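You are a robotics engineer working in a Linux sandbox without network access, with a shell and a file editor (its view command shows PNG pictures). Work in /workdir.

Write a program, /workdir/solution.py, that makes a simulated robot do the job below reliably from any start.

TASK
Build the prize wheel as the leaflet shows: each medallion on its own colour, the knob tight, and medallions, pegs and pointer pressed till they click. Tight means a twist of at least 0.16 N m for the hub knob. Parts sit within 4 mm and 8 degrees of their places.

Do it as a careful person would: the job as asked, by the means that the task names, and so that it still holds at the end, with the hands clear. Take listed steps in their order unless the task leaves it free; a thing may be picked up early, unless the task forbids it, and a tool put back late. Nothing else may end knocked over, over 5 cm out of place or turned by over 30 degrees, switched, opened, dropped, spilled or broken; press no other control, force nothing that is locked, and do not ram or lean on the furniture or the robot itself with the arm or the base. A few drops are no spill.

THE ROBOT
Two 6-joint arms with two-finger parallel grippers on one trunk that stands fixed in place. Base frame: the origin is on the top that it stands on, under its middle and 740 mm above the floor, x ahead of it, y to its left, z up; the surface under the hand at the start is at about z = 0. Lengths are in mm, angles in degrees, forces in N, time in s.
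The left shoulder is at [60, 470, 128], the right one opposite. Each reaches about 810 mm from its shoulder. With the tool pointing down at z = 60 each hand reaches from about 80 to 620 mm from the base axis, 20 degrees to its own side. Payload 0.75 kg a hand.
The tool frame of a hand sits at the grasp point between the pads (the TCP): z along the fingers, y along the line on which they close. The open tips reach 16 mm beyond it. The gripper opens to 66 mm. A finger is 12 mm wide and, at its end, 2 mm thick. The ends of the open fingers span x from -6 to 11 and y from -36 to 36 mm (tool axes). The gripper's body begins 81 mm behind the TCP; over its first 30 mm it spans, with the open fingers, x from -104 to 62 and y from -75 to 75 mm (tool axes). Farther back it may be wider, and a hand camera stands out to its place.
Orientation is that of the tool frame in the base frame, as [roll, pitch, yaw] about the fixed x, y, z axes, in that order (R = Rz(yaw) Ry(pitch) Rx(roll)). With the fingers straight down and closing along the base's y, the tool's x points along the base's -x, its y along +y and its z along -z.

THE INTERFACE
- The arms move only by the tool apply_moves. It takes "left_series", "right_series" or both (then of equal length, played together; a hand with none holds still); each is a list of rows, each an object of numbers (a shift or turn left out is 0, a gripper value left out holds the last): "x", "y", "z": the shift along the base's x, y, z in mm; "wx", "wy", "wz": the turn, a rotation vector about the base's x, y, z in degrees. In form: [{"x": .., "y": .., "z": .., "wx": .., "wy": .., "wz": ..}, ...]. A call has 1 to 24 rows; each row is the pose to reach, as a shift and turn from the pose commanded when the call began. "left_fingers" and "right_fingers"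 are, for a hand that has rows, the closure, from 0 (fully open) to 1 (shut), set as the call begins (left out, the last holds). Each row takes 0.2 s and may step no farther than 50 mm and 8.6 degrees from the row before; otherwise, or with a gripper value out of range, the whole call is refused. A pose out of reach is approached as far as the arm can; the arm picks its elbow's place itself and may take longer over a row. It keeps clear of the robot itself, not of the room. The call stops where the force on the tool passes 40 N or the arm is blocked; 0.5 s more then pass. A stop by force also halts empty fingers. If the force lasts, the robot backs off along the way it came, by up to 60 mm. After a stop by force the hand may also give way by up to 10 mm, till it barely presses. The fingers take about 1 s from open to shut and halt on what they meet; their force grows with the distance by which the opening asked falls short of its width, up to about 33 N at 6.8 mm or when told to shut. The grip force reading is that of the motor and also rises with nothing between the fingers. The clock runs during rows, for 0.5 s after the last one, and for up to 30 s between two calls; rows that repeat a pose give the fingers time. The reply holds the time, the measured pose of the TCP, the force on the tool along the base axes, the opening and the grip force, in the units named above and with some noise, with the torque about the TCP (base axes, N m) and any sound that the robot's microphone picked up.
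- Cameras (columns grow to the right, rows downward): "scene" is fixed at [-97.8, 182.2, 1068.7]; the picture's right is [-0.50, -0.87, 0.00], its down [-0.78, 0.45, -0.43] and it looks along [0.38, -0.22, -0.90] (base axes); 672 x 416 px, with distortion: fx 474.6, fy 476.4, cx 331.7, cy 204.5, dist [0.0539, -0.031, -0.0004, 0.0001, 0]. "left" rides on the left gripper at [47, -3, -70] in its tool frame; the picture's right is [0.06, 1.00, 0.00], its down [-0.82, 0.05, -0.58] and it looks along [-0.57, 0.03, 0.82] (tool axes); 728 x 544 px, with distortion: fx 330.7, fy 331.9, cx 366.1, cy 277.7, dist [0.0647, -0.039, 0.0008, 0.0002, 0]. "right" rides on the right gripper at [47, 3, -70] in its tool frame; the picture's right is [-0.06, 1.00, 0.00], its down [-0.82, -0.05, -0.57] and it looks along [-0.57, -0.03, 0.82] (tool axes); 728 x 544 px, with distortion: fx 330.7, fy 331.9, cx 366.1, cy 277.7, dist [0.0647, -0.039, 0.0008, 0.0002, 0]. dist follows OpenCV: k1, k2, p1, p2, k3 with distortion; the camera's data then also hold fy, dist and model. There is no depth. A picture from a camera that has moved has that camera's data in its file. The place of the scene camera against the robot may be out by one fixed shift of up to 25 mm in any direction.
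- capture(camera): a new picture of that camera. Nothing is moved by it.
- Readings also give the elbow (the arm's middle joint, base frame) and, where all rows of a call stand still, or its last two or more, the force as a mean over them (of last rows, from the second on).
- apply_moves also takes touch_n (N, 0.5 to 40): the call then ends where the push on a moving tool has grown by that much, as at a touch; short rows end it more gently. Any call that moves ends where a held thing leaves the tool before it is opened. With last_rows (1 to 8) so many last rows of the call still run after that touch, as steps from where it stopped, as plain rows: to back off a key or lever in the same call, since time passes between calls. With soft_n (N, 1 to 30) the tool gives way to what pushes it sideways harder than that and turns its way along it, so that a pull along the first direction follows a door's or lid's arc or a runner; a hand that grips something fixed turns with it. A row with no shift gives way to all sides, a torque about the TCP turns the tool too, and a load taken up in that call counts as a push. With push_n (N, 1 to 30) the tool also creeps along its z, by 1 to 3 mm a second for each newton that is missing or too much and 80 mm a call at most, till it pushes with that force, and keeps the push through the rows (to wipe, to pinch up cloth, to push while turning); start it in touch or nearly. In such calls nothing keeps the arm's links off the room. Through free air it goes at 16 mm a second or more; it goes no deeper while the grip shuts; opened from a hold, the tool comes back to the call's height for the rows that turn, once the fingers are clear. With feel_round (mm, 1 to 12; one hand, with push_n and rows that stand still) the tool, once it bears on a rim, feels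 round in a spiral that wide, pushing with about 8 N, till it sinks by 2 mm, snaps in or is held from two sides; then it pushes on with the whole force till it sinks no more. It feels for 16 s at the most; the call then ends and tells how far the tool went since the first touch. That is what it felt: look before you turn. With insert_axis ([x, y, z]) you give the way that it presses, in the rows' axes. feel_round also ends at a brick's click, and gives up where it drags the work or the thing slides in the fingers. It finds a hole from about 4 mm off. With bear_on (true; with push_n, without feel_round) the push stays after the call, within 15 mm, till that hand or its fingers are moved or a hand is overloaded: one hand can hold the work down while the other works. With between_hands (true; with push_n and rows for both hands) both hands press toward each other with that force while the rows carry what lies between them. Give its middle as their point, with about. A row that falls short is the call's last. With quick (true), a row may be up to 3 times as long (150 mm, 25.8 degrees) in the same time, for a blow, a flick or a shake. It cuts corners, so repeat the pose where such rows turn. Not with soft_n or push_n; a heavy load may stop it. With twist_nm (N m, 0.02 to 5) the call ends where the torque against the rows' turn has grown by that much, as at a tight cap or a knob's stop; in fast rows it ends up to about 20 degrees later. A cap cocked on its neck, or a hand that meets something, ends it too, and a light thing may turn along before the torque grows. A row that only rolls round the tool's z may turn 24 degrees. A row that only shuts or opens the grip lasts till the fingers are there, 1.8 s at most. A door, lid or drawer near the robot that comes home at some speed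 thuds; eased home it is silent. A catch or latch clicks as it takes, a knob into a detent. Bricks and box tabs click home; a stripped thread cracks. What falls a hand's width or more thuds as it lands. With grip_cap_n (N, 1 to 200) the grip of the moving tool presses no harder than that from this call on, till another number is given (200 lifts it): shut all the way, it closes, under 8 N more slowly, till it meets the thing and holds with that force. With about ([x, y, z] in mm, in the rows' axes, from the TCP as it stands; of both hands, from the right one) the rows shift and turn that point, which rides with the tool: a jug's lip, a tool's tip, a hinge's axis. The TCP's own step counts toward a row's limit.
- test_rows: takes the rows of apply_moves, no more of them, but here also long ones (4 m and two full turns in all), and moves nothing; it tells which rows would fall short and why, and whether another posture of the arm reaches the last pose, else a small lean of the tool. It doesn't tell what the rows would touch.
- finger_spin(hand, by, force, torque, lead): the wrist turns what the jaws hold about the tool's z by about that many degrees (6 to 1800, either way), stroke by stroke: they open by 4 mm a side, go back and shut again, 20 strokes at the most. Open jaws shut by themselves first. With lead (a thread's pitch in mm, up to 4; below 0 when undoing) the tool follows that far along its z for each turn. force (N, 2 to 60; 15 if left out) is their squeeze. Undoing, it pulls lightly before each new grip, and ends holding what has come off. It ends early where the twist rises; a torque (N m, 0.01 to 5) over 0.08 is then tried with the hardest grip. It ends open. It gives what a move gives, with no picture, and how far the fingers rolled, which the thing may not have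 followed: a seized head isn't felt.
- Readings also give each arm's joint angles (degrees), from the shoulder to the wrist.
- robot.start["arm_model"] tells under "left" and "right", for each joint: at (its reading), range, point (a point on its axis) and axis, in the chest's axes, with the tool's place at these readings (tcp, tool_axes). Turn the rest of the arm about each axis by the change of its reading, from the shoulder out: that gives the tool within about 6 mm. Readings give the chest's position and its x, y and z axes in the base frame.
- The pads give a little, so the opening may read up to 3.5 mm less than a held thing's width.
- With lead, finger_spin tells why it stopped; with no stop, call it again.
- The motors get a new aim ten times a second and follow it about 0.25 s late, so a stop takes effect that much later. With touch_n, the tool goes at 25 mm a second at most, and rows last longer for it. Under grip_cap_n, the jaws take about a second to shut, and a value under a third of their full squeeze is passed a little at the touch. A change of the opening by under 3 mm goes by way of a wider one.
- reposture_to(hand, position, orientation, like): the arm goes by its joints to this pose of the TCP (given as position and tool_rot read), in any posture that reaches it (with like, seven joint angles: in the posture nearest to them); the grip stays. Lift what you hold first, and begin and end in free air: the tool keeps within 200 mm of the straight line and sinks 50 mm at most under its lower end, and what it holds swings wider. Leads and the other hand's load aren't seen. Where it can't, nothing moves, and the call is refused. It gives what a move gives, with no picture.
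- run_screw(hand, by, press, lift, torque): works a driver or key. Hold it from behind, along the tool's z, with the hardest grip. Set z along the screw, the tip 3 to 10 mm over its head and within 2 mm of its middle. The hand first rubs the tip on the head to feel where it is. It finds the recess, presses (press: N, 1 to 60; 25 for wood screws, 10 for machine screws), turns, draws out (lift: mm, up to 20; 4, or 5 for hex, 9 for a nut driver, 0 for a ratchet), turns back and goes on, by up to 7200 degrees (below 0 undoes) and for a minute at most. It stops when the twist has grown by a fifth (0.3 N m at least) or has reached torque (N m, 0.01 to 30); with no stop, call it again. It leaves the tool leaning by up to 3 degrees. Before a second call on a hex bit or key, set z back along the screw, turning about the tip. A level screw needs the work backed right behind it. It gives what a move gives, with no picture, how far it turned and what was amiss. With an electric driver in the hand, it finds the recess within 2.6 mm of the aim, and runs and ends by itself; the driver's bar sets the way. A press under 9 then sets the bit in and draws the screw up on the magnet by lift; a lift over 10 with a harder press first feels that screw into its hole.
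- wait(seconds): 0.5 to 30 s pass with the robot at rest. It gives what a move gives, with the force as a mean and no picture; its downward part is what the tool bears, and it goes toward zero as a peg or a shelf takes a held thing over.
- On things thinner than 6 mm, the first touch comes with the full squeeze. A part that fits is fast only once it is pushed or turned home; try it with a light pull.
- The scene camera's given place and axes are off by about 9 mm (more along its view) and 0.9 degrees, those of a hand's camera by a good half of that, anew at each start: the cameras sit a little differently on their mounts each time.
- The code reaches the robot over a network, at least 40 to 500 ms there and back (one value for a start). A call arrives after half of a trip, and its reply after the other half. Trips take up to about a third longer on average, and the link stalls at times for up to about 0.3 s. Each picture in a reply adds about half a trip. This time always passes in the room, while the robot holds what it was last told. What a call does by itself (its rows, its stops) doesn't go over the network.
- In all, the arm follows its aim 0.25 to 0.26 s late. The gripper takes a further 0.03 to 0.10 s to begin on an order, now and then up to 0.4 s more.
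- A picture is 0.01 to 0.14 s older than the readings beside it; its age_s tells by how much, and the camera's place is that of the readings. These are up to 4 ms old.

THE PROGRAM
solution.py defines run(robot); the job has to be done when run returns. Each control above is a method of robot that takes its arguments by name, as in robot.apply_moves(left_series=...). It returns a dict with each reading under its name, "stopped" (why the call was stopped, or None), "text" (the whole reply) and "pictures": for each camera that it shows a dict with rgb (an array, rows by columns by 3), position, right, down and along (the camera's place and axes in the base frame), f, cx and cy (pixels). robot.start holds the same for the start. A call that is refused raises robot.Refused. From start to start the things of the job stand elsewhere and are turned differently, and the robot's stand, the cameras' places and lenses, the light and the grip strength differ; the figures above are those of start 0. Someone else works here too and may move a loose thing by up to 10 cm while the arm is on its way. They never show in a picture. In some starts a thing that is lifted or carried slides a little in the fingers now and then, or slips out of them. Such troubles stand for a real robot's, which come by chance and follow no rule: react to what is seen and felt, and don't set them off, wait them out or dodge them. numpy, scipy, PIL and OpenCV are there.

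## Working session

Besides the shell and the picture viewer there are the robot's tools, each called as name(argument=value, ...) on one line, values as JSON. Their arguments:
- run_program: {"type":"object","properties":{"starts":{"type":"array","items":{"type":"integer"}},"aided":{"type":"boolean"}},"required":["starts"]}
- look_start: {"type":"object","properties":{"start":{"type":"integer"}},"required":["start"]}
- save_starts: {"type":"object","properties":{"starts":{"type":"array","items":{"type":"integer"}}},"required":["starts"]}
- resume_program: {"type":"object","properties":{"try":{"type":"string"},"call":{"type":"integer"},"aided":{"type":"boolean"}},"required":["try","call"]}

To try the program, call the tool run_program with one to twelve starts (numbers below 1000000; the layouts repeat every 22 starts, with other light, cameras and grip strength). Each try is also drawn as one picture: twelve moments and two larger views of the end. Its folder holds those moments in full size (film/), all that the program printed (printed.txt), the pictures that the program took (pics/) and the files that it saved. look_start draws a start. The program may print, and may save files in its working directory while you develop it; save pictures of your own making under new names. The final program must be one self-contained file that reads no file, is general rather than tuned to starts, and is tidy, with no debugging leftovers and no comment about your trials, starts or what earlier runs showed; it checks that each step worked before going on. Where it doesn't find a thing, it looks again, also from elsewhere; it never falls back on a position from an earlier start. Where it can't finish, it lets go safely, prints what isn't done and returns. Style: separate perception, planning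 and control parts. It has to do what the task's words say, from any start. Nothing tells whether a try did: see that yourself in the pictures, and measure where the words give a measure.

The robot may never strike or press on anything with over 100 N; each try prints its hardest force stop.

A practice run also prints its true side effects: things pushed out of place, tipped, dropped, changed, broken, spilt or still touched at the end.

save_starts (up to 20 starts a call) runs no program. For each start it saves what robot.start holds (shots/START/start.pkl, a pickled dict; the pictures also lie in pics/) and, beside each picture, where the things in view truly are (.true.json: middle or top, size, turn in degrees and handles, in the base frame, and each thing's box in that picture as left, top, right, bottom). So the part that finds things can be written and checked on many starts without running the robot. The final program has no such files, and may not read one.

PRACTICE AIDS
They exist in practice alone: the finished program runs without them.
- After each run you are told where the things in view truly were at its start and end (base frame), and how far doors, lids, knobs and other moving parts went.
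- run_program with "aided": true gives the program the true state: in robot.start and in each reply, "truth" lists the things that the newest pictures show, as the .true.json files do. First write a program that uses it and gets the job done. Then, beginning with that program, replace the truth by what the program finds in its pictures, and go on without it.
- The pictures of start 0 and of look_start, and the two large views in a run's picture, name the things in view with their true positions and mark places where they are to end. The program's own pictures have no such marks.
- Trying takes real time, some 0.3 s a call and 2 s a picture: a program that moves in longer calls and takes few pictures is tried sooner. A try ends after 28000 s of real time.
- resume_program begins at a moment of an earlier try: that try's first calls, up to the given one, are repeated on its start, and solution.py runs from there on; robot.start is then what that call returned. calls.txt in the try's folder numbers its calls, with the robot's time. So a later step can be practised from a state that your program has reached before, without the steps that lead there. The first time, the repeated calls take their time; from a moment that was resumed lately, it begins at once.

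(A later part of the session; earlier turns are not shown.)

run_program(starts=[2,6,37,103,108,559,120,131,142,153], aided=true)

```text
start 2: the program ran to its end; ended at 1578 s after 709 calls; force stops 0; side effects: none; picture: runs/053_start2/film.png
truly, at the start (base frame, mm): wheel base middle [266.0, -21.0, 45.0], turned -90.0 degrees; nylon bearing middle [344.0, -530.0, 6.0], turned -73.0 degrees; prize wheel middle [261.0, 300.0, 20.0], turned -95.0 degrees; long spacer middle [116.0, -252.0, 29.0], turned -9.0 degrees; red medallion middle [233.0, -313.0, 15.0], turned 5.0 degrees; yellow medallion middle [67.0, -190.0, 11.0], turned -25.0 degrees; green medallion middle [417.0, -236.0, 11.0], turned 171.0 degrees; blue medallion middle [414.0, -50.0, 11.0], turned -163.0 degrees; white medallion middle [306.0, -305.0, 15.0], turned -5.0 degrees; hub knob middle [412.0, -183.0, 9.0], turned -72.0 degrees; black medallion middle [343.0, -223.0, 15.0], turned 38.0 degrees; brass peg middle [125.0, -125.0, 15.0], turned 129.0 degrees; brass peg middle [408.0, -302.0, 15.0], turned 82.0 degrees; brass peg middle [309.0, -346.0, 19.0], turned -171.0 degrees; brass peg middle [232.0, -376.0, 19.0], turned 102.0 degrees; brass peg middle [204.0, -233.0, 19.0], turned -141.0 degrees
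truly, at the end (base frame, mm): wheel base middle [266.0, -21.0, 45.0], turned -90.0 degrees; prize wheel middle [267.0, -1.0, 50.0], turned -90.0 degrees; long spacer middle [266.0, -124.0, 51.0], turned -24.0 degrees; red medallion middle [267.0, -56.0, 53.0], turned 65.0 degrees; yellow medallion middle [314.0, -29.0, 53.0], turned -10.0 degrees; green medallion middle [315.0, 26.0, 53.0], turned -159.0 degrees; blue medallion middle [267.0, 54.0, 53.0], turned -119.0 degrees; white medallion middle [219.0, 26.0, 53.0], turned 54.0 degrees; hub knob middle [266.0, -1.0, 76.0], turned 66.0 degrees; black medallion middle [219.0, -29.0, 53.0], turned 89.0 degrees; brass peg middle [349.0, -1.0, 58.0], turned 141.0 degrees; brass peg middle [307.0, -72.0, 59.0], turned 157.0 degrees; brass peg middle [308.0, 70.0, 58.0], turned -115.0 degrees; brass peg middle [226.0, 70.0, 58.0], turned -174.0 degrees; brass peg middle [226.0, -72.0, 59.0], turned -98.0 degrees; brass peg middle [185.0, -1.0, 58.0], turned 109.0 degrees
the knob is twisted tight with 0.31 N m
[]
DONE
calls 709 real 1828 robot 1471 cpu 142 mem 322

start 6: the program ran to its end; ended at 1844 s after 932 calls; force stops 0; side effects: none; picture: runs/053_start6/film.png
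truly, at the start (base frame, mm): wheel base middle [368.0, 43.0, 45.0], turned -87.0 degrees; nylon bearing middle [363.0, -352.0, 10.0], turned -90.0 degrees; prize wheel middle [353.0, 342.0, 20.0], turned -99.0 degrees; long spacer middle [397.0, -228.0, 33.0], turned -127.0 degrees; red medallion middle [432.0, -463.0, 11.0], turned -12.0 degrees; yellow medallion middle [430.0, -179.0, 15.0], turned 14.0 degrees; green medallion middle [497.0, -196.0, 11.0], turned 29.0 degrees; blue medallion middle [516.0, -374.0, 11.0], turned 68.0 degrees; white medallion middle [142.0, -230.0, 11.0], turned -21.0 degrees; hub knob middle [237.0, -467.0, 9.0], turned -124.0 degrees; black medallion middle [140.0, -140.0, 11.0], turned -151.0 degrees; brass peg middle [280.0, -303.0, 19.0], turned -9.0 degrees; brass peg middle [273.0, -354.0, 19.0], turned -84.0 degrees; brass peg middle [272.0, -266.0, 10.0], turned -89.0 degrees; brass peg middle [431.0, -282.0, 19.0], turned 73.0 degrees; brass peg middle [521.0, -259.0, 15.0], turned 156.0 degrees
truly, at the end (base frame, mm): wheel base middle [369.0, 43.0, 45.0], turned -87.0 degrees; prize wheel middle [367.0, 63.0, 50.0], turned -89.0 degrees; long spacer middle [375.0, -58.0, 51.0], turned -108.0 degrees; red medallion middle [369.0, 8.0, 53.0], turned 79.0 degrees; yellow medallion middle [416.0, 36.0, 53.0], turned 75.0 degrees; green medallion middle [414.0, 91.0, 53.0], turned -135.0 degrees; blue medallion middle [366.0, 118.0, 53.0], turned 25.0 degrees; white medallion middle [319.0, 89.0, 53.0], turned -125.0 degrees; hub knob middle [367.0, 63.0, 76.0], turned -29.0 degrees; black medallion middle [320.0, 34.0, 53.0], turned 61.0 degrees; brass peg middle [449.0, 65.0, 58.0], turned 32.0 degrees; brass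 peg middle [286.0, 61.0, 58.0], turned -25.0 degrees; brass peg middle [326.0, 132.0, 59.0], turned -24.0 degrees; brass peg middle [328.0, -9.0, 58.0], turned 127.0 degrees; brass peg middle [410.0, -7.0, 58.0], turned -128.0 degrees; brass peg middle [407.0, 135.0, 58.0], turned -13.0 degrees
the knob is twisted tight with 0.30 N m
[]
DONE
calls 932 real 2104 robot 1701 cpu 191 mem 332

start 37: the program ran to its end; ended at 1527 s after 834 calls; force stops 0; side effects: none; picture: runs/053_start37/film.png
truly, at the start (base frame, mm): wheel base middle [308.0, 90.0, 45.0], turned -90.0 degrees; nylon bearing middle [467.0, -214.0, 6.0], turned -139.0 degrees; prize wheel middle [346.0, 390.0, 20.0], turned -74.0 degrees; long spacer middle [387.0, -201.0, 33.0], turned -120.0 degrees; red medallion middle [210.0, -371.0, 11.0], turned 139.0 degrees; yellow medallion middle [155.0, -139.0, 11.0], turned -130.0 degrees; green medallion middle [482.0, -296.0, 11.0], turned -168.0 degrees; blue medallion middle [384.0, -151.0, 15.0], turned -1.0 degrees; white medallion middle [282.0, -325.0, 15.0], turned -177.0 degrees; hub knob middle [75.0, -199.0, 9.0], turned -31.0 degrees; black medallion middle [127.0, -330.0, 11.0], turned 69.0 degrees; brass peg middle [392.0, -233.0, 19.0], turned -12.0 degrees; brass peg middle [219.0, -55.0, 15.0], turned -176.0 degrees; brass peg middle [122.0, -201.0, 15.0], turned 18.0 degrees; brass peg middle [404.0, -276.0, 10.0], turned -90.0 degrees; brass peg middle [329.0, -431.0, 15.0], turned -42.0 degrees
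truly, at the end (base frame, mm): wheel base middle [309.0, 90.0, 45.0], turned -90.0 degrees; prize wheel middle [309.0, 110.0, 50.0], turned -91.0 degrees; long spacer middle [308.0, -11.0, 51.0], turned -105.0 degrees; red medallion middle [308.0, 55.0, 53.0], turned -43.0 degrees; yellow medallion middle [356.0, 81.0, 53.0], turned -105.0 degrees; green medallion middle [357.0, 136.0, 53.0], turned -4.0 degrees; blue medallion middle [310.0, 165.0, 53.0], turned 118.0 degrees; white medallion middle [262.0, 138.0, 53.0], turned 92.0 degrees; hub knob middle [309.0, 110.0, 76.0], turned -159.0 degrees; black medallion middle [261.0, 83.0, 53.0], turned 109.0 degrees; brass peg middle [348.0, 38.0, 58.0], turned -14.0 degrees; brass peg middle [266.0, 40.0, 58.0], turned 176.0 degrees; brass peg middle [227.0, 111.0, 58.0], turned 65.0 degrees; brass peg middle [269.0, 181.0, 58.0], turned 109.0 degrees; brass peg middle [351.0, 179.0, 58.0], turned 120.0 degrees; brass peg middle [390.0, 108.0, 58.0], turned -170.0 degrees
the knob is twisted tight with 0.31 N m
[]
DONE
calls 834 real 1842 robot 1464 cpu 159 mem 321

start 103: the program ran to its end; ended at 2110 s after 907 calls; force stops 0; side effects: none; picture: runs/053_start103/film.png
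truly, at the start (base frame, mm): wheel base middle [308.0, 90.0, 45.0], turned -90.0 degrees; nylon bearing middle [467.0, -214.0, 6.0], turned -139.0 degrees; prize wheel middle [346.0, 390.0, 20.0], turned -74.0 degrees; long spacer middle [387.0, -201.0, 33.0], turned -120.0 degrees; red medallion middle [210.0, -371.0, 11.0], turned 139.0 degrees; yellow medallion middle [155.0, -139.0, 11.0], turned -130.0 degrees; green medallion middle [482.0, -296.0, 11.0], turned -168.0 degrees; blue medallion middle [384.0, -151.0, 15.0], turned -1.0 degrees; white medallion middle [282.0, -325.0, 15.0], turned -177.0 degrees; hub knob middle [75.0, -199.0, 9.0], turned -32.0 degrees; black medallion middle [127.0, -331.0, 11.0], turned 69.0 degrees; brass peg middle [392.0, -233.0, 19.0], turned -12.0 degrees; brass peg middle [219.0, -55.0, 15.0], turned -176.0 degrees; brass peg middle [122.0, -201.0, 15.0], turned 18.0 degrees; brass peg middle [404.0, -276.0, 10.0], turned -90.0 degrees; brass peg middle [328.0, -431.0, 15.0], turned -42.0 degrees
truly, at the end (base frame, mm): wheel base middle [308.0, 90.0, 45.0], turned -90.0 degrees; prize wheel middle [309.0, 109.0, 50.0], turned -91.0 degrees; long spacer middle [309.0, -12.0, 51.0], turned -105.0 degrees; red medallion middle [308.0, 54.0, 53.0], turned -43.0 degrees; yellow medallion middle [356.0, 81.0, 53.0], turned -101.0 degrees; green medallion middle [357.0, 136.0, 53.0], turned 21.0 degrees; blue medallion middle [310.0, 164.0, 53.0], turned 118.0 degrees; white medallion middle [262.0, 138.0, 53.0], turned 92.0 degrees; hub knob middle [309.0, 110.0, 76.0], turned -161.0 degrees; black medallion middle [260.0, 83.0, 53.0], turned 109.0 degrees; brass peg middle [348.0, 38.0, 58.0], turned -16.0 degrees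; brass peg middle [266.0, 39.0, 59.0], turned -134.0 degrees; brass peg middle [227.0, 111.0, 58.0], turned 48.0 degrees; brass peg middle [269.0, 181.0, 58.0], turned 92.0 degrees; brass peg middle [351.0, 180.0, 58.0], turned 120.0 degrees; brass peg middle [391.0, 108.0, 58.0], turned -170.0 degrees
setback: stopped in row 4 (right hand): the held thing left the tool; the commanded pose is now the measured one
   at 150
the knob is twisted tight with 0.48 N m
setback: stopped in row 11 (right hand): the held thing left the tool; the commanded pose is now the measured one
   at 850
[]
DONE
calls 907 real 2213 robot 1794 cpu 194 mem 317

start 108: the program ran to its end; ended at 1587 s after 828 calls; force stops 0; side effects: none; picture: runs/053_start108/film.png
truly, at the start (base frame, mm): wheel base middle [358.0, 90.0, 45.0], turned -90.0 degrees; nylon bearing middle [458.0, -409.0, 6.0], turned -120.0 degrees; prize wheel middle [379.0, 399.0, 20.0], turned -58.0 degrees; long spacer middle [508.0, -26.0, 29.0], turned 14.0 degrees; red medallion middle [339.0, -196.0, 15.0], turned 43.0 degrees; yellow medallion middle [502.0, 82.0, 11.0], turned 5.0 degrees; green medallion middle [316.0, -426.0, 11.0], turned 9.0 degrees; blue medallion middle [518.0, -229.0, 11.0], turned 136.0 degrees; white medallion middle [573.0, -267.0, 11.0], turned 22.0 degrees; hub knob middle [147.0, -68.0, 9.0], turned 10.0 degrees; black medallion middle [511.0, -78.0, 11.0], turned -70.0 degrees; brass peg middle [440.0, -146.0, 19.0], turned -164.0 degrees; brass peg middle [226.0, -395.0, 15.0], turned 141.0 degrees; brass peg middle [222.0, -264.0, 6.0], turned 90.0 degrees; brass peg middle [438.0, -107.0, 19.0], turned -93.0 degrees; brass peg middle [398.0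, -280.0, 19.0], turned 133.0 degrees
truly, at the end (base frame, mm): wheel base middle [357.0, 91.0, 45.0], turned -90.0 degrees; prize wheel middle [358.0, 111.0, 50.0], turned -90.0 degrees; long spacer middle [358.0, -11.0, 51.0], turned 30.0 degrees; red medallion middle [357.0, 56.0, 53.0], turned 57.0 degrees; yellow medallion middle [405.0, 83.0, 53.0], turned 8.0 degrees; green medallion middle [406.0, 138.0, 53.0], turned -110.0 degrees; blue medallion middle [358.0, 166.0, 53.0], turned 16.0 degrees; white medallion middle [310.0, 139.0, 53.0], turned -83.0 degrees; hub knob middle [357.0, 111.0, 76.0], turned 34.0 degrees; black medallion middle [310.0, 84.0, 53.0], turned -55.0 degrees; brass peg middle [399.0, 181.0, 58.0], turned 77.0 degrees; brass peg middle [316.0, 40.0, 58.0], turned 16.0 degrees; brass peg middle [440.0, 110.0, 59.0], turned 80.0 degrees; brass peg middle [317.0, 182.0, 58.0], turned 133.0 degrees; brass peg middle [277.0, 111.0, 59.0], turned 102.0 degrees; brass peg middle [398.0, 39.0, 58.0], turned 30.0 degrees
the knob is twisted tight with 0.31 N m
[]
DONE
calls 828 real 1906 robot 1513 cpu 172 mem 329

start 559: the program ran to its end; ended at 2641 s after 1205 calls; force stops 0; side effects: none; picture: runs/053_start559/film.png
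truly, at the start (base frame, mm): wheel base middle [358.0, 40.0, 45.0], turned -90.0 degrees; nylon bearing middle [525.0, -264.0, 6.0], turned -80.0 degrees; prize wheel middle [402.0, 326.0, 20.0], turned -65.0 degrees; long spacer middle [423.0, -185.0, 33.0], turned -31.0 degrees; red medallion middle [135.0, -229.0, 11.0], turned 104.0 degrees; yellow medallion middle [211.0, -148.0, 11.0], turned -112.0 degrees; green medallion middle [507.0, -172.0, 11.0], turned -48.0 degrees; blue medallion middle [342.0, -159.0, 15.0], turned -120.0 degrees; white medallion middle [507.0, -108.0, 11.0], turned -99.0 degrees; hub knob middle [206.0, -465.0, 9.0], turned -16.0 degrees; black medallion middle [380.0, -359.0, 15.0], turned 130.0 degrees; brass peg middle [321.0, -100.0, 7.0], turned 174.0 degrees; brass peg middle [516.0, -37.0, 15.0], turned -102.0 degrees; brass peg middle [524.0, -406.0, 15.0], turned 13.0 degrees; brass peg middle [513.0, -348.0, 15.0], turned -113.0 degrees; brass peg middle [373.0, -233.0, 19.0], turned 106.0 degrees
truly, at the end (base frame, mm): wheel base middle [358.0, 42.0, 45.0], turned -89.0 degrees; prize wheel middle [358.0, 62.0, 50.0], turned -87.0 degrees; long spacer middle [359.0, -60.0, 51.0], turned -13.0 degrees; red medallion middle [361.0, 7.0, 53.0], turned 77.0 degrees; yellow medallion middle [407.0, 37.0, 53.0], turned -62.0 degrees; green medallion middle [404.0, 92.0, 53.0], turned -161.0 degrees; blue medallion middle [355.0, 117.0, 53.0], turned 108.0 degrees; white medallion middle [309.0, 87.0, 53.0], turned 128.0 degrees; hub knob middle [358.0, 62.0, 76.0], turned -21.0 degrees; black medallion middle [312.0, 32.0, 53.0], turned 148.0 degrees; brass peg middle [439.0, 67.0, 59.0], turned -123.0 degrees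; brass peg middle [276.0, 57.0, 59.0], turned -111.0 degrees; brass peg middle [394.0, 134.0, 58.0], turned -119.0 degrees; brass peg middle [403.0, -7.0, 58.0], turned -98.0 degrees; brass peg middle [322.0, -11.0, 58.0], turned 124.0 degrees; brass peg middle [313.0, 130.0, 58.0], turned -43.0 degrees
setback: the knob is not in the hand
   at 345
setback: stopped in row 1 (left hand): the held thing left the tool; the commanded pose is now the measured one
   at 346
the knob is twisted tight with 0.49 N m
setback: no hand can take the peg to its seat
   at 966
setback: no hand can take the peg to its seat
   at 966
setback: no hand can take the peg to its seat
   at 966
[]
DONE
calls 1205 real 2731 robot 2141 cpu 372 mem 341

start 120: the program ran to its end; ended at 1656 s after 885 calls; force stops 0; side effects: none; picture: runs/053_start120/film.png
truly, at the start (base frame, mm): wheel base middle [358.0, 40.0, 45.0], turned -90.0 degrees; nylon bearing middle [533.0, -263.0, 6.0], turned 130.0 degrees; prize wheel middle [376.0, 340.0, 20.0], turned -59.0 degrees; long spacer middle [341.0, -301.0, 33.0], turned -177.0 degrees; red medallion middle [191.0, -375.0, 11.0], turned 89.0 degrees; yellow medallion middle [198.0, -217.0, 11.0], turned 89.0 degrees; green medallion middle [358.0, -473.0, 11.0], turned 57.0 degrees; blue medallion middle [385.0, -231.0, 15.0], turned 75.0 degrees; white medallion middle [207.0, -83.0, 11.0], turned -76.0 degrees; hub knob middle [327.0, -386.0, 13.0], turned 164.0 degrees; black medallion middle [502.0, -120.0, 11.0], turned -93.0 degrees; brass peg middle [222.0, -291.0, 6.0], turned 90.0 degrees; brass peg middle [504.0, -15.0, 15.0], turned -125.0 degrees; brass peg middle [303.0, -284.0, 19.0], turned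 100.0 degrees; brass peg middle [504.0, -405.0, 15.0], turned 84.0 degrees; brass peg middle [226.0, -452.0, 15.0], turned 49.0 degrees
truly, at the end (base frame, mm): wheel base middle [358.0, 40.0, 45.0], turned -90.0 degrees; prize wheel middle [358.0, 60.0, 50.0], turned -90.0 degrees; long spacer middle [357.0, -62.0, 51.0], turned -147.0 degrees; red medallion middle [358.0, 5.0, 53.0], turned -3.0 degrees; yellow medallion middle [406.0, 33.0, 53.0], turned 131.0 degrees; green medallion middle [406.0, 88.0, 53.0], turned -93.0 degrees; blue medallion middle [358.0, 115.0, 53.0], turned -45.0 degrees; white medallion middle [311.0, 88.0, 53.0], turned -62.0 degrees; hub knob middle [358.0, 60.0, 76.0], turned -137.0 degrees; black medallion middle [311.0, 33.0, 53.0], turned -84.0 degrees; brass peg middle [276.0, 60.0, 58.0], turned -45.0 degrees; brass peg middle [440.0, 60.0, 58.0], turned 42.0 degrees; brass peg middle [317.0, 131.0, 58.0], turned -85.0 degrees; brass peg middle [399.0, -11.0, 58.0], turned -44.0 degrees; brass peg middle [317.0, -10.0, 58.0], turned 122.0 degrees; brass peg middle [399.0, 131.0, 58.0], turned 150.0 degrees
setback: the knob is not where it was seen
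   at 216
the knob is twisted tight with 0.34 N m
setback: the right hand does not get to its place
   at 519
[]
DONE
calls 885 real 1919 robot 1542 cpu 166 mem 307

start 131: the program ran to its end; ended at 2117 s after 979 calls; force stops 0; side effects: none; picture: runs/053_start131/film.png
truly, at the start (base frame, mm): wheel base middle [213.0, 81.0, 45.0], turned -89.0 degrees; nylon bearing middle [-25.0, -268.0, 6.0], turned -136.0 degrees; prize wheel middle [240.0, 354.0, 20.0], turned -74.0 degrees; long spacer middle [365.0, -35.0, 29.0], turned 92.0 degrees; red medallion middle [221.0, -230.0, 15.0], turned -99.0 degrees; yellow medallion middle [200.0, -278.0, 15.0], turned 141.0 degrees; green medallion middle [175.0, -204.0, 15.0], turned -112.0 degrees; blue medallion middle [59.0, -237.0, 11.0], turned 6.0 degrees; white medallion middle [359.0, -93.0, 11.0], turned -11.0 degrees; hub knob middle [371.0, -212.0, 9.0], turned -77.0 degrees; black medallion middle [182.0, -405.0, 11.0], turned 94.0 degrees; brass peg middle [183.0, -152.0, 19.0], turned 106.0 degrees; brass peg middle [357.0, -283.0, 15.0], turned 137.0 degrees; brass peg middle [107.0, -79.0, 19.0], turned 3.0 degrees; brass peg middle [172.0, -127.0, 19.0], turned -2.0 degrees; brass peg middle [36.0, -352.0, 15.0], turned 39.0 degrees
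truly, at the end (base frame, mm): wheel base middle [212.0, 83.0, 45.0], turned -89.0 degrees; prize wheel middle [212.0, 103.0, 50.0], turned -88.0 degrees; long spacer middle [214.0, -20.0, 51.0], turned 109.0 degrees; red medallion middle [215.0, 48.0, 53.0], turned -51.0 degrees; yellow medallion middle [261.0, 77.0, 53.0], turned -172.0 degrees; green medallion middle [259.0, 132.0, 53.0], turned -38.0 degrees; blue medallion middle [210.0, 158.0, 53.0], turned -171.0 degrees; white medallion middle [164.0, 129.0, 53.0], turned 21.0 degrees; hub knob middle [212.0, 103.0, 76.0], turned 71.0 degrees; black medallion middle [166.0, 74.0, 53.0], turned -126.0 degrees; brass peg middle [294.0, 106.0, 58.0], turned -11.0 degrees; brass peg middle [175.0, 31.0, 59.0], turned 168.0 degrees; brass peg middle [169.0, 172.0, 58.0], turned 170.0 degrees; brass peg middle [251.0, 175.0, 58.0], turned -149.0 degrees; brass peg middle [257.0, 33.0, 59.0], turned -162.0 degrees; brass peg middle [131.0, 99.0, 58.0], turned -77.0 degrees
the knob is twisted tight with 0.34 N m
setback: the right hand does not get to its place
   at 692
setback: the right hand does not get to its place
   at 712
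setback: the right hand does not get to its place
   at 733
setback: the peg lies otherwise than it seemed to
   at 814
setback: stopped in row 1 (right hand): the held thing left the tool; the commanded pose is now the measured one
   at 832
[]
DONE
calls 979 real 2199 robot 1795 cpu 212 mem 323

start 142: the program ran to its end; ended at 2252 s after 1118 calls; force stops 0; side effects: none; picture: runs/053_start142/film.png
truly, at the start (base frame, mm): wheel base middle [358.0, 40.0, 45.0], turned -90.0 degrees; nylon bearing middle [533.0, -263.0, 6.0], turned 130.0 degrees; prize wheel middle [376.0, 340.0, 20.0], turned -59.0 degrees; long spacer middle [341.0, -301.0, 33.0], turned -177.0 degrees; red medallion middle [191.0, -375.0, 11.0], turned 89.0 degrees; yellow medallion middle [198.0, -217.0, 11.0], turned 89.0 degrees; green medallion middle [358.0, -473.0, 11.0], turned 57.0 degrees; blue medallion middle [385.0, -231.0, 15.0], turned 75.0 degrees; white medallion middle [207.0, -83.0, 11.0], turned -76.0 degrees; hub knob middle [327.0, -386.0, 13.0], turned 164.0 degrees; black medallion middle [502.0, -120.0, 11.0], turned -93.0 degrees; brass peg middle [222.0, -291.0, 6.0], turned 90.0 degrees; brass peg middle [504.0, -15.0, 15.0], turned -125.0 degrees; brass peg middle [303.0, -284.0, 19.0], turned 100.0 degrees; brass peg middle [504.0, -405.0, 15.0], turned 84.0 degrees; brass peg middle [226.0, -452.0, 15.0], turned 49.0 degrees
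truly, at the end (base frame, mm): wheel base middle [358.0, 40.0, 45.0], turned -90.0 degrees; prize wheel middle [358.0, 60.0, 50.0], turned -90.0 degrees; long spacer middle [358.0, -62.0, 51.0], turned -146.0 degrees; red medallion middle [358.0, 5.0, 53.0], turned -3.0 degrees; yellow medallion middle [405.0, 32.0, 53.0], turned 127.0 degrees; green medallion middle [406.0, 87.0, 53.0], turned -94.0 degrees; blue medallion middle [358.0, 115.0, 53.0], turned -29.0 degrees; white medallion middle [311.0, 87.0, 53.0], turned -63.0 degrees; hub knob middle [358.0, 60.0, 76.0], turned 74.0 degrees; black medallion middle [310.0, 32.0, 53.0], turned -78.0 degrees; brass peg middle [277.0, 60.0, 59.0], turned 148.0 degrees; brass peg middle [317.0, 131.0, 58.0], turned 31.0 degrees; brass peg middle [440.0, 59.0, 58.0], turned -37.0 degrees; brass peg middle [398.0, -11.0, 59.0], turned -173.0 degrees; brass peg middle [317.0, -11.0, 58.0], turned -71.0 degrees; brass peg middle [399.0, 130.0, 58.0], turned 162.0 degrees
the knob is twisted tight with 0.32 N m
setback: the right hand does not get to its place
   at 497
setback: the peg does not go in
   at 659
setback: the seat of the peg has moved
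   at 664
setback: the peg does not go in
   at 740
[]
DONE
calls 1118 real 2492 robot 2045 cpu 216 mem 339

start 153: the program ran to its end; ended at 1672 s after 786 calls; force stops 0; side effects: none; picture: runs/053_start153/film.png
truly, at the start (base frame, mm): wheel base middle [213.0, 81.0, 45.0], turned -89.0 degrees; nylon bearing middle [-25.0, -268.0, 6.0], turned -136.0 degrees; prize wheel middle [240.0, 354.0, 20.0], turned -74.0 degrees; long spacer middle [365.0, -35.0, 29.0], turned 92.0 degrees; red medallion middle [221.0, -230.0, 15.0], turned -99.0 degrees; yellow medallion middle [200.0, -278.0, 15.0], turned 141.0 degrees; green medallion middle [175.0, -204.0, 15.0], turned -112.0 degrees; blue medallion middle [59.0, -237.0, 11.0], turned 6.0 degrees; white medallion middle [359.0, -93.0, 11.0], turned -11.0 degrees; hub knob middle [371.0, -212.0, 9.0], turned -77.0 degrees; black medallion middle [182.0, -405.0, 11.0], turned 94.0 degrees; brass peg middle [183.0, -152.0, 19.0], turned 106.0 degrees; brass peg middle [357.0, -283.0, 15.0], turned 137.0 degrees; brass peg middle [107.0, -79.0, 19.0], turned 3.0 degrees; brass peg middle [172.0, -127.0, 19.0], turned -2.0 degrees; brass peg middle [36.0, -352.0, 15.0], turned 39.0 degrees
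truly, at the end (base frame, mm): wheel base middle [213.0, 81.0, 45.0], turned -89.0 degrees; prize wheel middle [213.0, 101.0, 50.0], turned -92.0 degrees; long spacer middle [214.0, -21.0, 51.0], turned 109.0 degrees; red medallion middle [211.0, 46.0, 53.0], turned -55.0 degrees; yellow medallion middle [260.0, 72.0, 53.0], turned -176.0 degrees; green medallion middle [262.0, 127.0, 53.0], turned -41.0 degrees; blue medallion middle [216.0, 156.0, 53.0], turned -176.0 degrees; white medallion middle [167.0, 131.0, 53.0], turned 33.0 degrees; hub knob middle [213.0, 101.0, 76.0], turned 57.0 degrees; black medallion middle [165.0, 76.0, 53.0], turned 106.0 degrees; brass peg middle [295.0, 98.0, 58.0], turned -17.0 degrees; brass peg middle [251.0, 29.0, 58.0], turned -136.0 degrees; brass peg middle [175.0, 174.0, 58.0], turned 164.0 degrees; brass peg middle [257.0, 171.0, 58.0], turned 177.0 degrees; brass peg middle [170.0, 33.0, 58.0], turned -27.0 degrees; brass peg middle [132.0, 104.0, 59.0], turned -96.0 degrees
the knob is twisted tight with 0.30 N m
[]
DONE
calls 786 real 1956 robot 1596 cpu 144 mem 318
```

```bash
cd /workdir; cat dev/ls.sh dev/lc.sh dev/lg.sh; cat dev/tr.py; cat dev/pv.py; ls runs/053_start131 | head -30 | tr '\n' ' '; ls runs/053_start131/film
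```

```text
#!/bin/sh
# summary log: ls.sh run [from] [to]
f=$(ls -d /workdir/runs/$1* | head -1)/log.txt
awk -v a=${2:-0} -v b=${3:-99999} '/^#[0-9]/{n=substr($1,2)+0} n>=a&&n<=b' $f | grep -E "^LEG|^SETB|heard|out of reach|passed its limit" | sed -E "s/^(#[0-9]+) .*heard: ([^']*)'.*/ \1 \2/; s/^(#[0-9]+) .*out of reach.*/ \1 OOR/; s/^(#[0-9]+) .*limit at ([0-9]+).*/ \1 STOP\2/; s/ medallion//; s/\.[0-9]([] ])/\1/g; s/ turn 0//; s/'(l|r)[a-z]*',/\1/; s/^LEG //; s/ op [0-9]+ [0-9]+//; s/; the commanded.*//" | tr '\n' '~' | sed 's/~ #/ #/g' | tr '~' '\n' | cut -c1-200
#!/bin/sh
# compact log: lc.sh run from to [exclude]
/workdir/dev/lg.sh $1 $2 $3 "PART|${4:-xxxx}" | sed -E -e 's/ t [0-9.]+ / /; s/ q \[[^]]*\]//; s/ tq [-0-9.]+//; s/^#[0-9]+ [lr] [0-9]+ .* settle /s/; s/ op [0-9.]+ +(sink|miss)/ \1/; s/sink left/L/; s/push/P/; s/\{.fingers.: /F/; s/^(#[0-9]+ [lr] [0-9]+) .*miss.*/\1 go/' | tr '\n' '~' | sed -E 's/~s\[/ s[/g; s/~ (guide|LINE|sight)/ \1/g' | tr '~' '\n' | cut -c1-330
#!/bin/sh
# lg.sh run from to [grep -v patterns]
f=$(ls -d /workdir/runs/$1* | head -1)/log.txt
awk -v a=$2 -v b=$3 '/^#[0-9]/{n=substr($1,2)+0} n>=a&&n<=b' $f | grep -v -E "capture|${4:-xxxx}" | sed -e 's/  */ /g; s/\[ /[/g; s/\.0\]/]/g; s/\.0 / /g; s/\. / /g' | sed "s/\['stops so far[^']*'\]//" | tr '\n' '~' | sed 's/~ \(settle\|miss\|sink\)/ \1/g' | tr '~' '\n' | cut -c1-260
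exec(open('dev/env.py').read())
R=rec(sys.argv[1]); n=int(sys.argv[2])
m=[m for m in R.meta if m['n']>=n][0]
print(m['n'])
for t in m['truth']:
    if len(sys.argv)<4 or any(a in t['name'] for a in sys.argv[3:]): print({k:v for k,v in t.items() if k not in('box',)})
exec(open('dev/env.py').read())
# pv.py cols scale run:n ...
ims=[]
for sp in sys.argv[3:]:
    d,n=sp.split(':'); v=rec(d).view(int(n)); s=float(sys.argv[2])
    im=cv2.resize(v.rgb[::-1,::-1,::-1],(int(728*s),int(544*s)),interpolation=cv2.INTER_AREA); ims.append(label(np.uint8(255*(im/255.)**.8),sp))
sheet(ims,int(sys.argv[1]))
calls.txt ck139.pkl ck171.pkl ck208.pkl ck333.pkl ck361.pkl ck391.pkl ck419.pkl ck453.pkl ck494.pkl ck527.pkl ck557.pkl ck585.pkl ck610.pkl ck635.pkl ck673.pkl ck909.pkl ck951.pkl ck979.pkl film film.png log.pkl log.txt pics printed.txt solution.py 00_0s.png
01_93s.png
02_250s.png
03_468s.png
04_749s.png
05_953s.png
06_1301s.png
07_1514s.png
08_1673s.png
09_1784s.png
10_1917s.png
11_2117s.png
```

```bash
cd /workdir && dev/lc.sh 053_start131 672 740 | cut -c1-170
```

```text
#672 r 4 F0.48} [194.7 22.5 72.2] f [1.4 5.6 -0.3] op 33.7 
#673 r 4 go
CHECKPOINT 673 peg real 1644 cpu 130
LEG #673 peg [40.4 -350.8 15] up 1 cost 5.3 ('right', -30, 0) op 34 34 seat [269.7 46.4 43] turn 0
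#674 r 23 go
#676 r 14 go s[0.8 -0.7 -2.3]
 EXAM 0.64 0.70 [-0.9 -0.1 -0.3 -0.4 -0.1 -0.1] ERR [3.4 1.2 -0.3] tilt 0/0
#679 r 6 go s[1.8 -1.6 -0.6] s[1.8 -1.8 -0.6] s[1.9 -1.7 -0.4] s[1.3 -1.5 0.4] s[1 -1.5 0.3] s[0.9 -1.8 0.4] s[0.9 -1.9 0.4] s[1 -1.9 0.4]
 CLOSER 0.68 [0.3 0.8 0.3 -0.1 -0.3 -0.5] ERR [3.7 1.9 -0] tilt 0/0 s[1.6 -2.8 0.1] s[1.6 -2.8 0.1] s[1.7 -3.2 0.2] s[1.7 -3.2 0.2]
SETBACK #692 the right hand does not get to its place 
#693 r 1 [45.1 -349.7 29.3] f [-0.1 0 -1.7] op 33.7 ["right hand out of reach, approached as far as the arm can: row 1 (row 1: the arm would meet the robot's body; short 
#694 r 8 go
LEG #694 peg [39.7 -350.1 15] up 1 cost 5.2 ('right', -30, 0) op 34 34 seat [269.7 46.4 43] turn 0
#695 r 15 go
#697 r 14 go s[-0.4 -0.6 -0.2]
 EXAM 0.67 0.69 [-0.2 -0.7 -0.2 -0.2 -0.1 0.5] ERR [3.4 1.3 -0.2] tilt 0/0
#700 r 6 go s[0.9 1.3 4.2] s[0.9 0.9 2.5] s[1.1 -0.7 1.8] s[1.1 -1 1.7] s[1.3 -1.1 1.1] s[1.3 -1.2 1.1]
 CLOSER 0.69 [0.4 0.6 0.1 -0 -0.2 -0.1] ERR [3.8 1.8 -0.1] tilt 0/0 s[1 -2.4 0.3] s[1 -3 0.1] s[1.3 -3 0] s[1.3 -3 0] s[1.3 -3.4 -0.4]
SETBACK #712 the right hand does not get to its place 
#713 r 1 [44.8 -349.9 28.6] f [0 0.8 0.4] op 33.7 ["right hand out of reach, approached as far as the arm can: row 1 (row 1: the arm would meet the robot's body; short by
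#714 r 8 go
LEG #714 peg [39.8 -350.2 14.9] up 1 cost 5.7 ('right', -30, 0) op 34 34 seat [269.7 46.4 43] turn 0
#715 r 15 go
#717 r 14 go s[0.1 -0.7 0]
 EXAM 0.66 0.70 [-0 -0.5 -0.3 -0.3 -0.1 0] ERR [3.7 1.4 -0.4] tilt 1/0
#720 r 6 go s[1 0.7 5.2] s[1.3 -0.3 2.3] s[1.2 -1 1.5] s[1.1 -1.4 1] s[1.1 -1.5 1] s[1.1 -1.5 1] s[1.1 -1.6 1] s[0.9 -2.3 -0]
 CLOSER 0.69 [0 0.6 0 0.1 -0.2 0.8] ERR [3.7 2 -0.4] tilt 1/0 s[0.8 -3.1 -0.1] s[0.8 -3.1 -0.1] s[1.1 -3.4 0] s[1.3 -3.6 0.1]
SETBACK #733 the right hand does not get to its place 
#734 r 1 [44.6 -349.9 28.9] f [0.1 1 -2.3] op 33.7 ["right hand out of reach, approached as far as the arm can: row 1 (row 1: the arm would meet the robot's body; short b
#735 r 8 go
#736 r 15 go sight Plate doubt 3.5 m 161 sh 0.78 [-0.7 0.5 -0.6 -0 0 -0.1] sight Plate doubt 75.3 m 161 sh 0.79 [-0.3 1.4 -1.9 -0.1 0 -0.1] sight Plate doubt 3.5 m 145 sh
 inspect [-129 -310 0.] 4
#739 r 24 go s[-1.8 -1.5 -0.6]
```

```bash
cd /workdir && grep -E "^#(68[0-9]|69[0-3]) " runs/053_start131/log.txt | cut -c1-330 | head -8; dev/lc.sh 053_start131 736 910 "sight|guide" | cut -c1-150 | grep -v "^#[0-9]* [lr] [0-9]* go *$" | head -90
```

```text
#680 r 8  t 1490.1 [45.0 -348.9 28.3] f [-1.2 5.9 -2.1] tq -0.15 op 33.7 ["right hand out of reach, approached as far as the arm can: row 2 (row 2: the arm would meet the robot's body; short by 4.0 mm and 0.0 degrees)"]
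#681 r 8  t 1491.3 [45.0 -349.1 28.2] f [-0.4 6.1 -3.3] tq -0.08 op 33.7 ["right hand out of reach, approached as far as the arm can: row 2 (row 2: the arm would meet the robot's body; short by 7.0 mm and 1.0 degrees)"]
#682 r 8  t 1492.6 [45.0 -349.0 28.5] f [-1.4 5.7 -3.5] tq -0.07 op 33.7 ["right hand out of reach, approached as far as the arm can: row 2 (row 2: the arm would meet the robot's body; short by 7.0 mm and 1.0 degrees)"]
#683 r 8  t 1494.0 [44.5 -348.8 29.3] f [-0.1 4.3 -3.3] tq -0.01 op 33.7 ["right hand out of reach, approached as far as the arm can: row 2 (row 2: the arm would meet the robot's body; short by 7.0 mm and 1.0 degrees)"]
#684 r 8  t 1495.4 [44.2 -348.8 29.2] f [0.2 2.0 -0.2] tq 0.05 op 33.7 ["right hand out of reach, approached as far as the arm can: row 2 (row 2: the arm would meet the robot's body; short by 8.0 mm and 1.0 degrees)"]
#685 r 8  t 1496.6 [44.1 -349.1 29.3] f [-0.3 1.9 -2.0] tq 0.05 op 33.7 ["right hand out of reach, approached as far as the arm can: row 2 (row 2: the arm would meet the robot's body; short by 7.0 mm and 1.0 degrees)"]
#686 r 8  t 1497.9 [44.1 -349.2 29.3] f [-0.9 2.5 0.0] tq 0.06 op 33.7 ["right hand out of reach, approached as far as the arm can: row 2 (row 2: the arm would meet the robot's body; short by 6.0 mm and 1.0 degrees)"]
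#687 r 8  t 1499.2 [44.2 -349.2 29.3] f [-1.6 3.7 -1.4] tq -0.04 op 33.7 ["right hand out of reach, approached as far as the arm can: row 2 (row 2: the arm would meet the robot's body; short by 6.0 mm and 1.0 degrees)"]
 inspect [-129 -310 0.] 4
#739 r 24 go s[-1.8 -1.5 -0.6]
#742 r 8 go s[-0.3 0.8 0.7]
#745 r 15 go s[0 0 1.1]
#748 r 7 go s[-0.7 0.3 -1.3]
 inspect [-69 -274 0.] 4
#751 r 8 go s[1.4 0.9 1.4]
#754 r 11 go s[-0.3 -1.4 -1.9]
#757 r 7 go s[-0.9 -0.7 -0.3]
#760 r 8 go s[0.7 1.8 1.9]
 inspect [-5 -282 0.] 4
#763 r 4 go s[-0.5 -0.8 -1.5]
#766 r 12 go s[0 -0.2 -0.1]
#769 r 19 go s[0.3 -0.2 0.9]
#772 r 10 go s[0.3 -0.5 -0.2]
 inspect [40 -350 0.] 4
#775 r 6 go s[-0.3 0.6 -0.2]
#778 r 11 go s[0.3 -0.7 -0.1]
#781 r 7 go s[0.5 0.2 0.2]
#784 r 5 go s[0.1 0.8 -0.2]
 ADOPT peg 0.73 [39.8 -350.6 15] [-0 0 -1] ERR [3.8 1.4 0] tilt 180/0
LEG #786 peg [39.8 -350.6 15] up -1 cost 11.3 ('right', 140, 0) op 34 34 stage 0 [462.5 -313 5.9] turn 0
#789 r 15 go s[-0.1 -0.1 0.8]
 EXAM 0.78 0.75 [-0.2 -1.6 -0.1 0.1 0.1 -0.2] ERR [3.6 -0.3 -0.1] tilt 179/0
#792 r 6 go s[0.1 1.4 -0.4] s[-0.1 0.4 -0]
 CLOSER 0.72 [0.5 1.1 0.8 -0.1 0.1 0.7] ERR [4.1 0.9 0.7] tilt 179/0
#796 r 1 F1.0} [43.3 -346.3 22.6] f [-0.7 2.5 0.1] op 10.4 
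#797 r 2 [43.3 -346.4 22.6] f [-0.1 2.6 1] op 10.4 
#799 r 20 go s[-0.7 -0.3 1.5]
 HOLD 0.71 [-0.1 -0.4 -0.4 -0.1 -0.6] 0.72 [0.5 -0.3 -1.5 -0 -0.6] ERR [5.1 4.1 -2] tilt 89/89
#802 r 5 go s[0.8 -0.6 1] L 10.1 P -4.0
#804 r 4 [451.4 -306.3 19.2] f [-3.8 -0.4 4.2] L 4.1 P 0.3
#805 r 4 [450.9 -306.1 19.2] f [-5.8 -1.1 6.4] L 4.1 P 1.1
#806 r 4 [450.9 -306.1 19.1] f [-5.5 -1 6.6] L 4 P 2.3
#807 r 1 [450.9 -306.1 19.1] f [-0.7 -0.9 0.7] op 10.4 
#808 r 4 F0.48} [451 -306.1 19.2] f [-0.6 0.6 -1] op 33.5 
LEG #809 peg [455 -300 6] up 0 cost 4.5 ('right', -40, 0) op 34 34 stage 1 [455 -300 0] turn 0
#812 r 15 go s[0.6 -1.5 -0.9]
 EXAM 0.67 0.49 [8.4 2 -0.8 3.5 -0.6 -1.4] ERR [5.7 3.1 -0.1] tilt 87/90
SETBACK #814 the peg lies otherwise than it seemed to 
#815 r 1 [450.3 -299.9 68.8] f [-1.4 -1.4 0] op 33.5 
LEG #816 peg [463.7 -297.9 5.9] up 0 cost 5.2 ('right', -40, 0) op 19 34 stage 1 [455 -300 0] turn 0
#819 r 14 go s[-0.4 2.4 0.6]
 EXAM 0.73 0.62 [-1.1 0.1 -1.2 4.6 5.7 -3.2] ERR [5.5 3.5 0.5] tilt 80/90
#822 r 5 go s[0.3 0.7 1.8]
 CLOSER 0.46 [0.1 -0.2 -0.7 -0.9 0.7 0.1] ERR [5.6 3.3 -0.3] tilt 81/90 s[-0.5 -0.5 -0.5]
 CLOSER 0.53 [-0 0.1 -0.3 -0.2 0.1 0] ERR [5.6 3.5 -0.6] tilt 81/90 L 3.8 P -3.7
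#827 r 4 [460.6 -297.9 27.3] f [-5 -4 2.2] L 0.9 P -0.2
#828 r 4 [460.3 -298 25.3] f [-4.2 -3.4 3.2] L -1.1 P -0.9
#829 r 1 F1.0} [460.4 -297.9 25.1] f [-2 -2.1 2] op 10.4 
#830 r 2 [460.5 -297.9 25.1] f [-0.5 -1.4 1.9] op 10.4 
#832 r 24 [468.7 -291.8 71.3] f [0 -0.4 1.4] op 0 ['stopped in row 1 (right hand): the held thing left the tool; the commanded pose is now the measure
SETBACK #832 stopped in row 1 (right hand): the held thing left the tool; the commanded pose is now the measured one 
#833 r 1 [468.6 -291.8 71.1] f [0.4 2 3.1] op 0 
#834 r 4 F0.71} [467.8 -292.2 69.4] f [1.1 0.8 0.5] op 19.1 
#835 r 1 [467.6 -292.2 67.9] f [4.1 3.4 1.5] op 19.1 
 inspect [419 -282 0.] 4
#840 r 10 go s[-2 -3 -6.2]
#843 r 14 go s[-0.2 -0.5 -1.4]
#846 r 19 go s[-0 -0.3 -0.5]
#849 r 9 go s[-0.5 0.1 0.4]
 ADOPT peg 0.72 [422.6 -276 5.9] [0.1 -1 0] ERR [3.6 5 -0.1] tilt 89/90
LEG #851 peg [422.6 -276 5.9] up 0 cost 6 ('right', 50, 0) op 34 34 stage 1 [170 -90 4] turn 0
#854 r 17 go s[0 1.6 -0.5]
 EXAM 0.72 0.73 [-0.2 0.5 -0.8 0 0.3 2.2] ERR [3.9 5.6 -0.9] tilt 90/90
#857 r 5 go s[0.4 -0.1 1.2]
 CLOSER 0.73 [0.1 0.3 -1.2 -1.5 -0.1 0.1] ERR [4.1 5.9 -1.7] tilt 88/90 L 6.3 P -3.8
#860 r 4 [418 -289.5 16.2] f [-4.2 -1.1 3.5] L 0.2 P -0.4
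#861 r 1 F1.0} [416.5 -289.4 15.4] f [-6.5 -1.7 2.9] op 10.4 
#862 r 2 [416.6 -289.4 15.4] f [-6.6 0.4 3.8] op 10.4 
#864 r 24 [258.9 -131.7 71.1] f [-6.6 -6 1.5] op 10.4 
#865 r 10 go s[0.9 -0.6 -2]
 HOLD 0.76 [-0.8 -0.2 1.4 0.1 -3.7] 0.76 [-1.2 -0.3 2 0.1 -4.3] ERR [0.8 2.5 -0.4] tilt 4/0
#868 r 4 go s[0.6 -0.2 1.6] L 10.7 P -3.6
#870 r 4 [177.8 -98.2 37.6] f [-2.7 -3.9 2.6] L 4.7 P 0.4
#871 r 4 [177.4 -98.3 35.1] f [-1.6 -2.6 2.8] L 2.1 P -0.4
#872 r 4 [177.1 -98.6 34.9] f [-3.6 -5.3 4.3] L 1.9 P 1.3
#873 r 4 [177.1 -98.5 34.8] f [-2.4 -5.2 6.6] L 1.8 P 2.0
#874 r 1 [177.1 -98.4 34.9] f [-2.4 -2.5 -0.4] op 10.4 
#875 r 4 F0.48} [177.1 -98.3 34.9] f [-1.4 -2.4 -0.5] op 33.5 
LEG #876 peg [170 -90 19] up 1 cost 0.6 ('left', 10, 0) op 34 34 seat [269.7 46.4 43] turn 0
#877 r 24 [251.8 -477.8 232.7] f [6 -0.4 3.3] op 33.5 
#880 l 24 F0.48} [228.9 -56.1 108.6] f [-4 14.7 -2.2] op 33.7 
#881 l 2 go s[-2.4 -1.3 -1]
 EXAM 0.83 0.74 [0.8 -1.5 -0.9 -0.6 -0.1 1.9] ERR [-0.3 1.7 -0.9] tilt 0/0
#884 l 5 go s[-1 -1.5 3.5] s[-1.1 1 0.5] s[0.6 0.9 -0.7]
 CLOSER 0.73 [0.3 -0.7 -1.4 -0.1 -0.1 2.2] ERR [-0 1.1 -2.3] tilt 0/0 s[1.2 2.3 -0.6] s[1 -0.5 0.6]
 CLOSER 0.75 [0 -0.5 -0.4 -0 -0 -0.9] ERR [0 0.5 -2.7] tilt 0/0
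#892 l 1 F1.0} [168.4 -96.4 32] f [-2 11.9 0] op 10.8 
#893 l 2 [168.4 -96.6 32.2] f [-1.8 10.3 0.8] op 10.8 
```

```bash
cd /workdir && for d in runs/053_* runs/052_* runs/047_*; do echo -n "$(basename $d):$(grep -c 'out of reach' $d/log.txt) "; done; echo; grep -h "out of reach" runs/05*/log.txt runs/04*/log.txt | sed -E 's/^#[0-9]+ ([lr] [0-9]+) .*as the arm can: /\1 /' | sed -E 's/[0-9]+\.[0-9] mm and [0-9.]+/N mm and N/g' | sort | uniq -c | sort -rn | head -20 | cut -c1-220; sed -n '/^class Kind/,/^KINDS/p' src/c_shapes.py
```

```text
053_start103:0 053_start108:0 053_start120:13 053_start131:40 053_start142:12 053_start153:20 053_start2:0 053_start37:0 053_start559:0 053_start6:0 052_start13:0 052_start19:0 052_start3:1 052_start5:0 052_start526:0 052_start544:0 052_start559:0 052_start6:0 047_start2:0 047_start37:0 047_start51:0 047_start52:0 047_start57:0 047_start6:0 
    107 r 8 row 2 (row 2: the arm would meet the robot's body; short by N mm and N degrees)"]
      6 r 1 row 1 (row 1: the arm would meet the robot's body; short by N mm and N degrees)"]
      4 r 6 row 6 (row 6: the arm would meet the robot's body; short by N mm and N degrees)"]
      1 r 18 row 1 (row 1: the arm is stretched; short by N mm and N degrees)']
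      1 r 16 row 2 (row 2: the arm would meet the robot's body; short by N mm and N degrees)"]
      1 l 9 row 3 (row 3: the arm would meet the robot's body; short by N mm and N degrees)"]
      1 l 8 row 7 (row 7: the arm would meet the robot's body; short by N mm and N degrees)"]
class Kind:
    """A sort of small part: convex solids, each with its colour, that stand on the origin.

    It is held by its first solid, at the height `pinch`. Creases are circles that show on it:
    radius, height, and slope of the normal there."""

    def __init__(self, name, pinch, solids, creases=()):
        self.name, self.pinch, self.solids, self.creases = name, pinch, solids, creases
        self.corners = np.vstack([corners for corners, _ in solids])
        (self.radius, _, self.height), self.colour = solids[0][0].max(0), solids[0][1]
        self.blocks = []
        for corners, _ in solids:
            half = np.ptp(corners, axis=0) / 2
            self.blocks.append(Block(pose(corners.min(0) + half * [1, 1, 0]), *half[:2],
                                     2 * half[2], half[:2].min()))

    def outlines(self, eye, spacing):
        """For each solid, the edge points that lie on the outline of the whole."""
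        cones = [silhouette(corners, eye, unit(corners.mean(0) - eye),
                            int(2 * length(np.ptp(corners, axis=0)) / spacing) + 6)
                 for corners, _ in self.solids]
        for cone in cones:
            rows = np.array(cone)
            for other in cones:
                if other is not cone:
                    rows = rows[:, np.max((rows[0] - eye) @ other[2].T, 1) > .05]
            yield rows

    def edges(self, view, frame):
        eye = carry(inverse(frame), view.eye)
        rows = list(self.outlines(eye, 1))
        for radius, z, slope in self.creases:
            out = spokes(int(6 * radius))
            points, (aside, upward, _) = out * radius + UP * z, polar(1, slope)
            shown = np.sum(unit(eye - points) * (out * aside + UP * upward), 1) > .25
            rows.append(np.array([points, np.cross(UP, out), out])[:, shown])
        return Edges(*np.hstack(rows))


class Wheel(Kind):
    """The wheel with its painted face, rings and sockets. Its x axis runs through the red sector.

    `fitted` gives the top and the radius of each part on it, which hides what lies behind."""

    RADIUS, FACE, PAINTED = 92.0, 8.8, 90.0
    RING_AT, RING_INNER, RING_OUTER, RING_TOP = 55.0, 14.0, 16.5, 14.8
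    SOCKET_AT, SOCKET_OUTER, SOCKET_TOP = 82.0, 7.0, 17.0
    HUB, HUB_TOP = 17.0, 32.0

    def __init__(self, fitted=()):
        spots = [(28, 0), (33, 14), (33, -14), (48, 24), (48, -24), (62, 23), (62, -23),
                 (73, 17), (73, -17), (81, 12), (81, -12), (83, 20), (83, -20)]
        self.patches = [(np.array([polar(r, 60 * k + a, self.FACE) for r, a in spots]), name)
                        for k, name in enumerate(SECTORS)]
        self.rings = [polar(self.RING_AT, 60 * k, self.RING_TOP) for k in range(6)]
        self.sockets = [polar(self.SOCKET_AT, 60 * k + 30, self.SOCKET_TOP) for k in range(6)]
        self.uprights = [(UP * (self.HUB_TOP - 3), 18)] + [(s - 2 * UP, 8.5) for s in self.sockets]
        self.uprights += fitted
        drums = [(self.HUB, UP * self.HUB_TOP), (self.RADIUS, UP * self.FACE)]
        drums += [(self.RING_OUTER, top) for top in self.rings]
        drums += [(self.SOCKET_OUTER, top) for top in self.sockets]
        super().__init__("wheel", 17, [(lathe((radius, -top[2]), (radius, 0), at=top), "brass")
                                       for radius, top in drums])

    def outlines(self, eye):
        def circle(centre, radius, count, outward, side, width):
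            out = spokes(count)
            points = centre + out * radius
            shown = np.sum((eye - points) * out, 1) * side >= 0
            return np.c_[points, np.cross(UP, out), out * outward, np.full(count, width)][shown]

        yield circle(UP * self.FACE, self.PAINTED, 120, 1, 0, 6)
        yield circle(UP * self.HUB_TOP, self.HUB - .5, 36, -1, -1, 4)
        for k, side in itertools.product(range(6), (1, -1)):
            along, out = polar(1, 30 + 60 * k), polar(side, 120 + 60 * k)
            yield np.array([np.r_[along * r + UP * self.FACE - out / 2, along, out, 4]
                            for r in np.linspace(22, 72, 14)])
        for ring in self.rings:
            yield circle(ring, self.RING_OUTER, 28, -1, -1, 2)
            yield circle(ring, self.RING_INNER, 28, 1, 1, 2)

    def edges(self, view, frame):
        eye = carry(inverse(frame), view.eye)
        rows = np.vstack(list(self.outlines(eye)))
        for top, radius in self.uprights:
            sight, apart = eye - rows[:, :3], top - rows[:, :3]
            limit = np.clip(apart[:, 2] / sight[:, 2], 0, 1)
            share = np.sum((apart * sight)[:, :2], 1) / np.sum(sight[:, :2] ** 2, 1)
            passing = length((apart - sight * np.clip(share, 0, limit)[:, None])[:, :2])
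            rows = rows[(passing > radius) | (limit == 0)]
        inside = rows[:, :3] - rows[:, 6:9] - eye
        beneath = eye + inside * (self.FACE - eye[2]) / inside[:, 2:]
        paints = np.array([view.colour(carry(frame, spots)) for spots, _ in self.patches])
        sector = np.round(heading(beneath.T) / 60).astype(int) % 6
        return Edges(rows[:, :3], rows[:, 3:6], rows[:, 6:9], rows[:, 9], paints[sector])


def flat(outline, height):
    return np.array([(x, y * side, z) for x, y in outline for side in (1, -1) for z in (0, height)])


BEARING = Kind("bearing", 7, [(lathe((26.5, 0), (27.2, 1), (27.2, 11), (26.5, 12)), "white")],
               [(6.6, 12, 90)])
KNOB = Kind("knob", 8, [(lathe((15.3, 0), (16.2, 1), (16.2, 14.5), (12, 17), (5, 18)), "brass")],
            [(16.2, 14.5, 0), (15.3, 0, -90), (4.3, 0, -90)])
MEDALLIONS = [Kind(name + " medallion", 15, [(lathe((13.05, 6.9), (13.05, 19.9), (12.1, 21)), name),
                                            (lathe((12.7, 0), (13.4, 1.2), (13.4, 6.9)), name)],
                   [(13.05, 6.9, 0), (12.1, 21, 45), (12.7, 0, -90)]) for name in SECTORS]
PEG = Kind("peg", 18, [(lathe((5.95, 8.7), (5.95, 26.7), (4.8, 30)), "brass"),
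                      (lathe((1.6, 0), (2.7, 1.2), (2.7, 8.7)), "brass")], [(4.8, 30, 30)])
SPACER = Kind("spacer", 42, [(lathe((8.4, 0), (8.9, 1), (8.9, 57), (8.4, 58)), "black")],
              [(4.4, 58, 90)])
POINTER = Kind("pointer", 12, [(lathe((10, 0), (10, 16.7), (5, 19)), "brass"),
                              (flat([(9, 4.9), (26.3, 4.9)], 4.2), "red"),
                              (flat([(26.3, 11.9), (50.2, 0)], 4.2), "red")], [(10, 16.7, 0)])
KINDS = [BEARING, KNOB, *MEDALLIONS, PEG, SPACER, POINTER]
```

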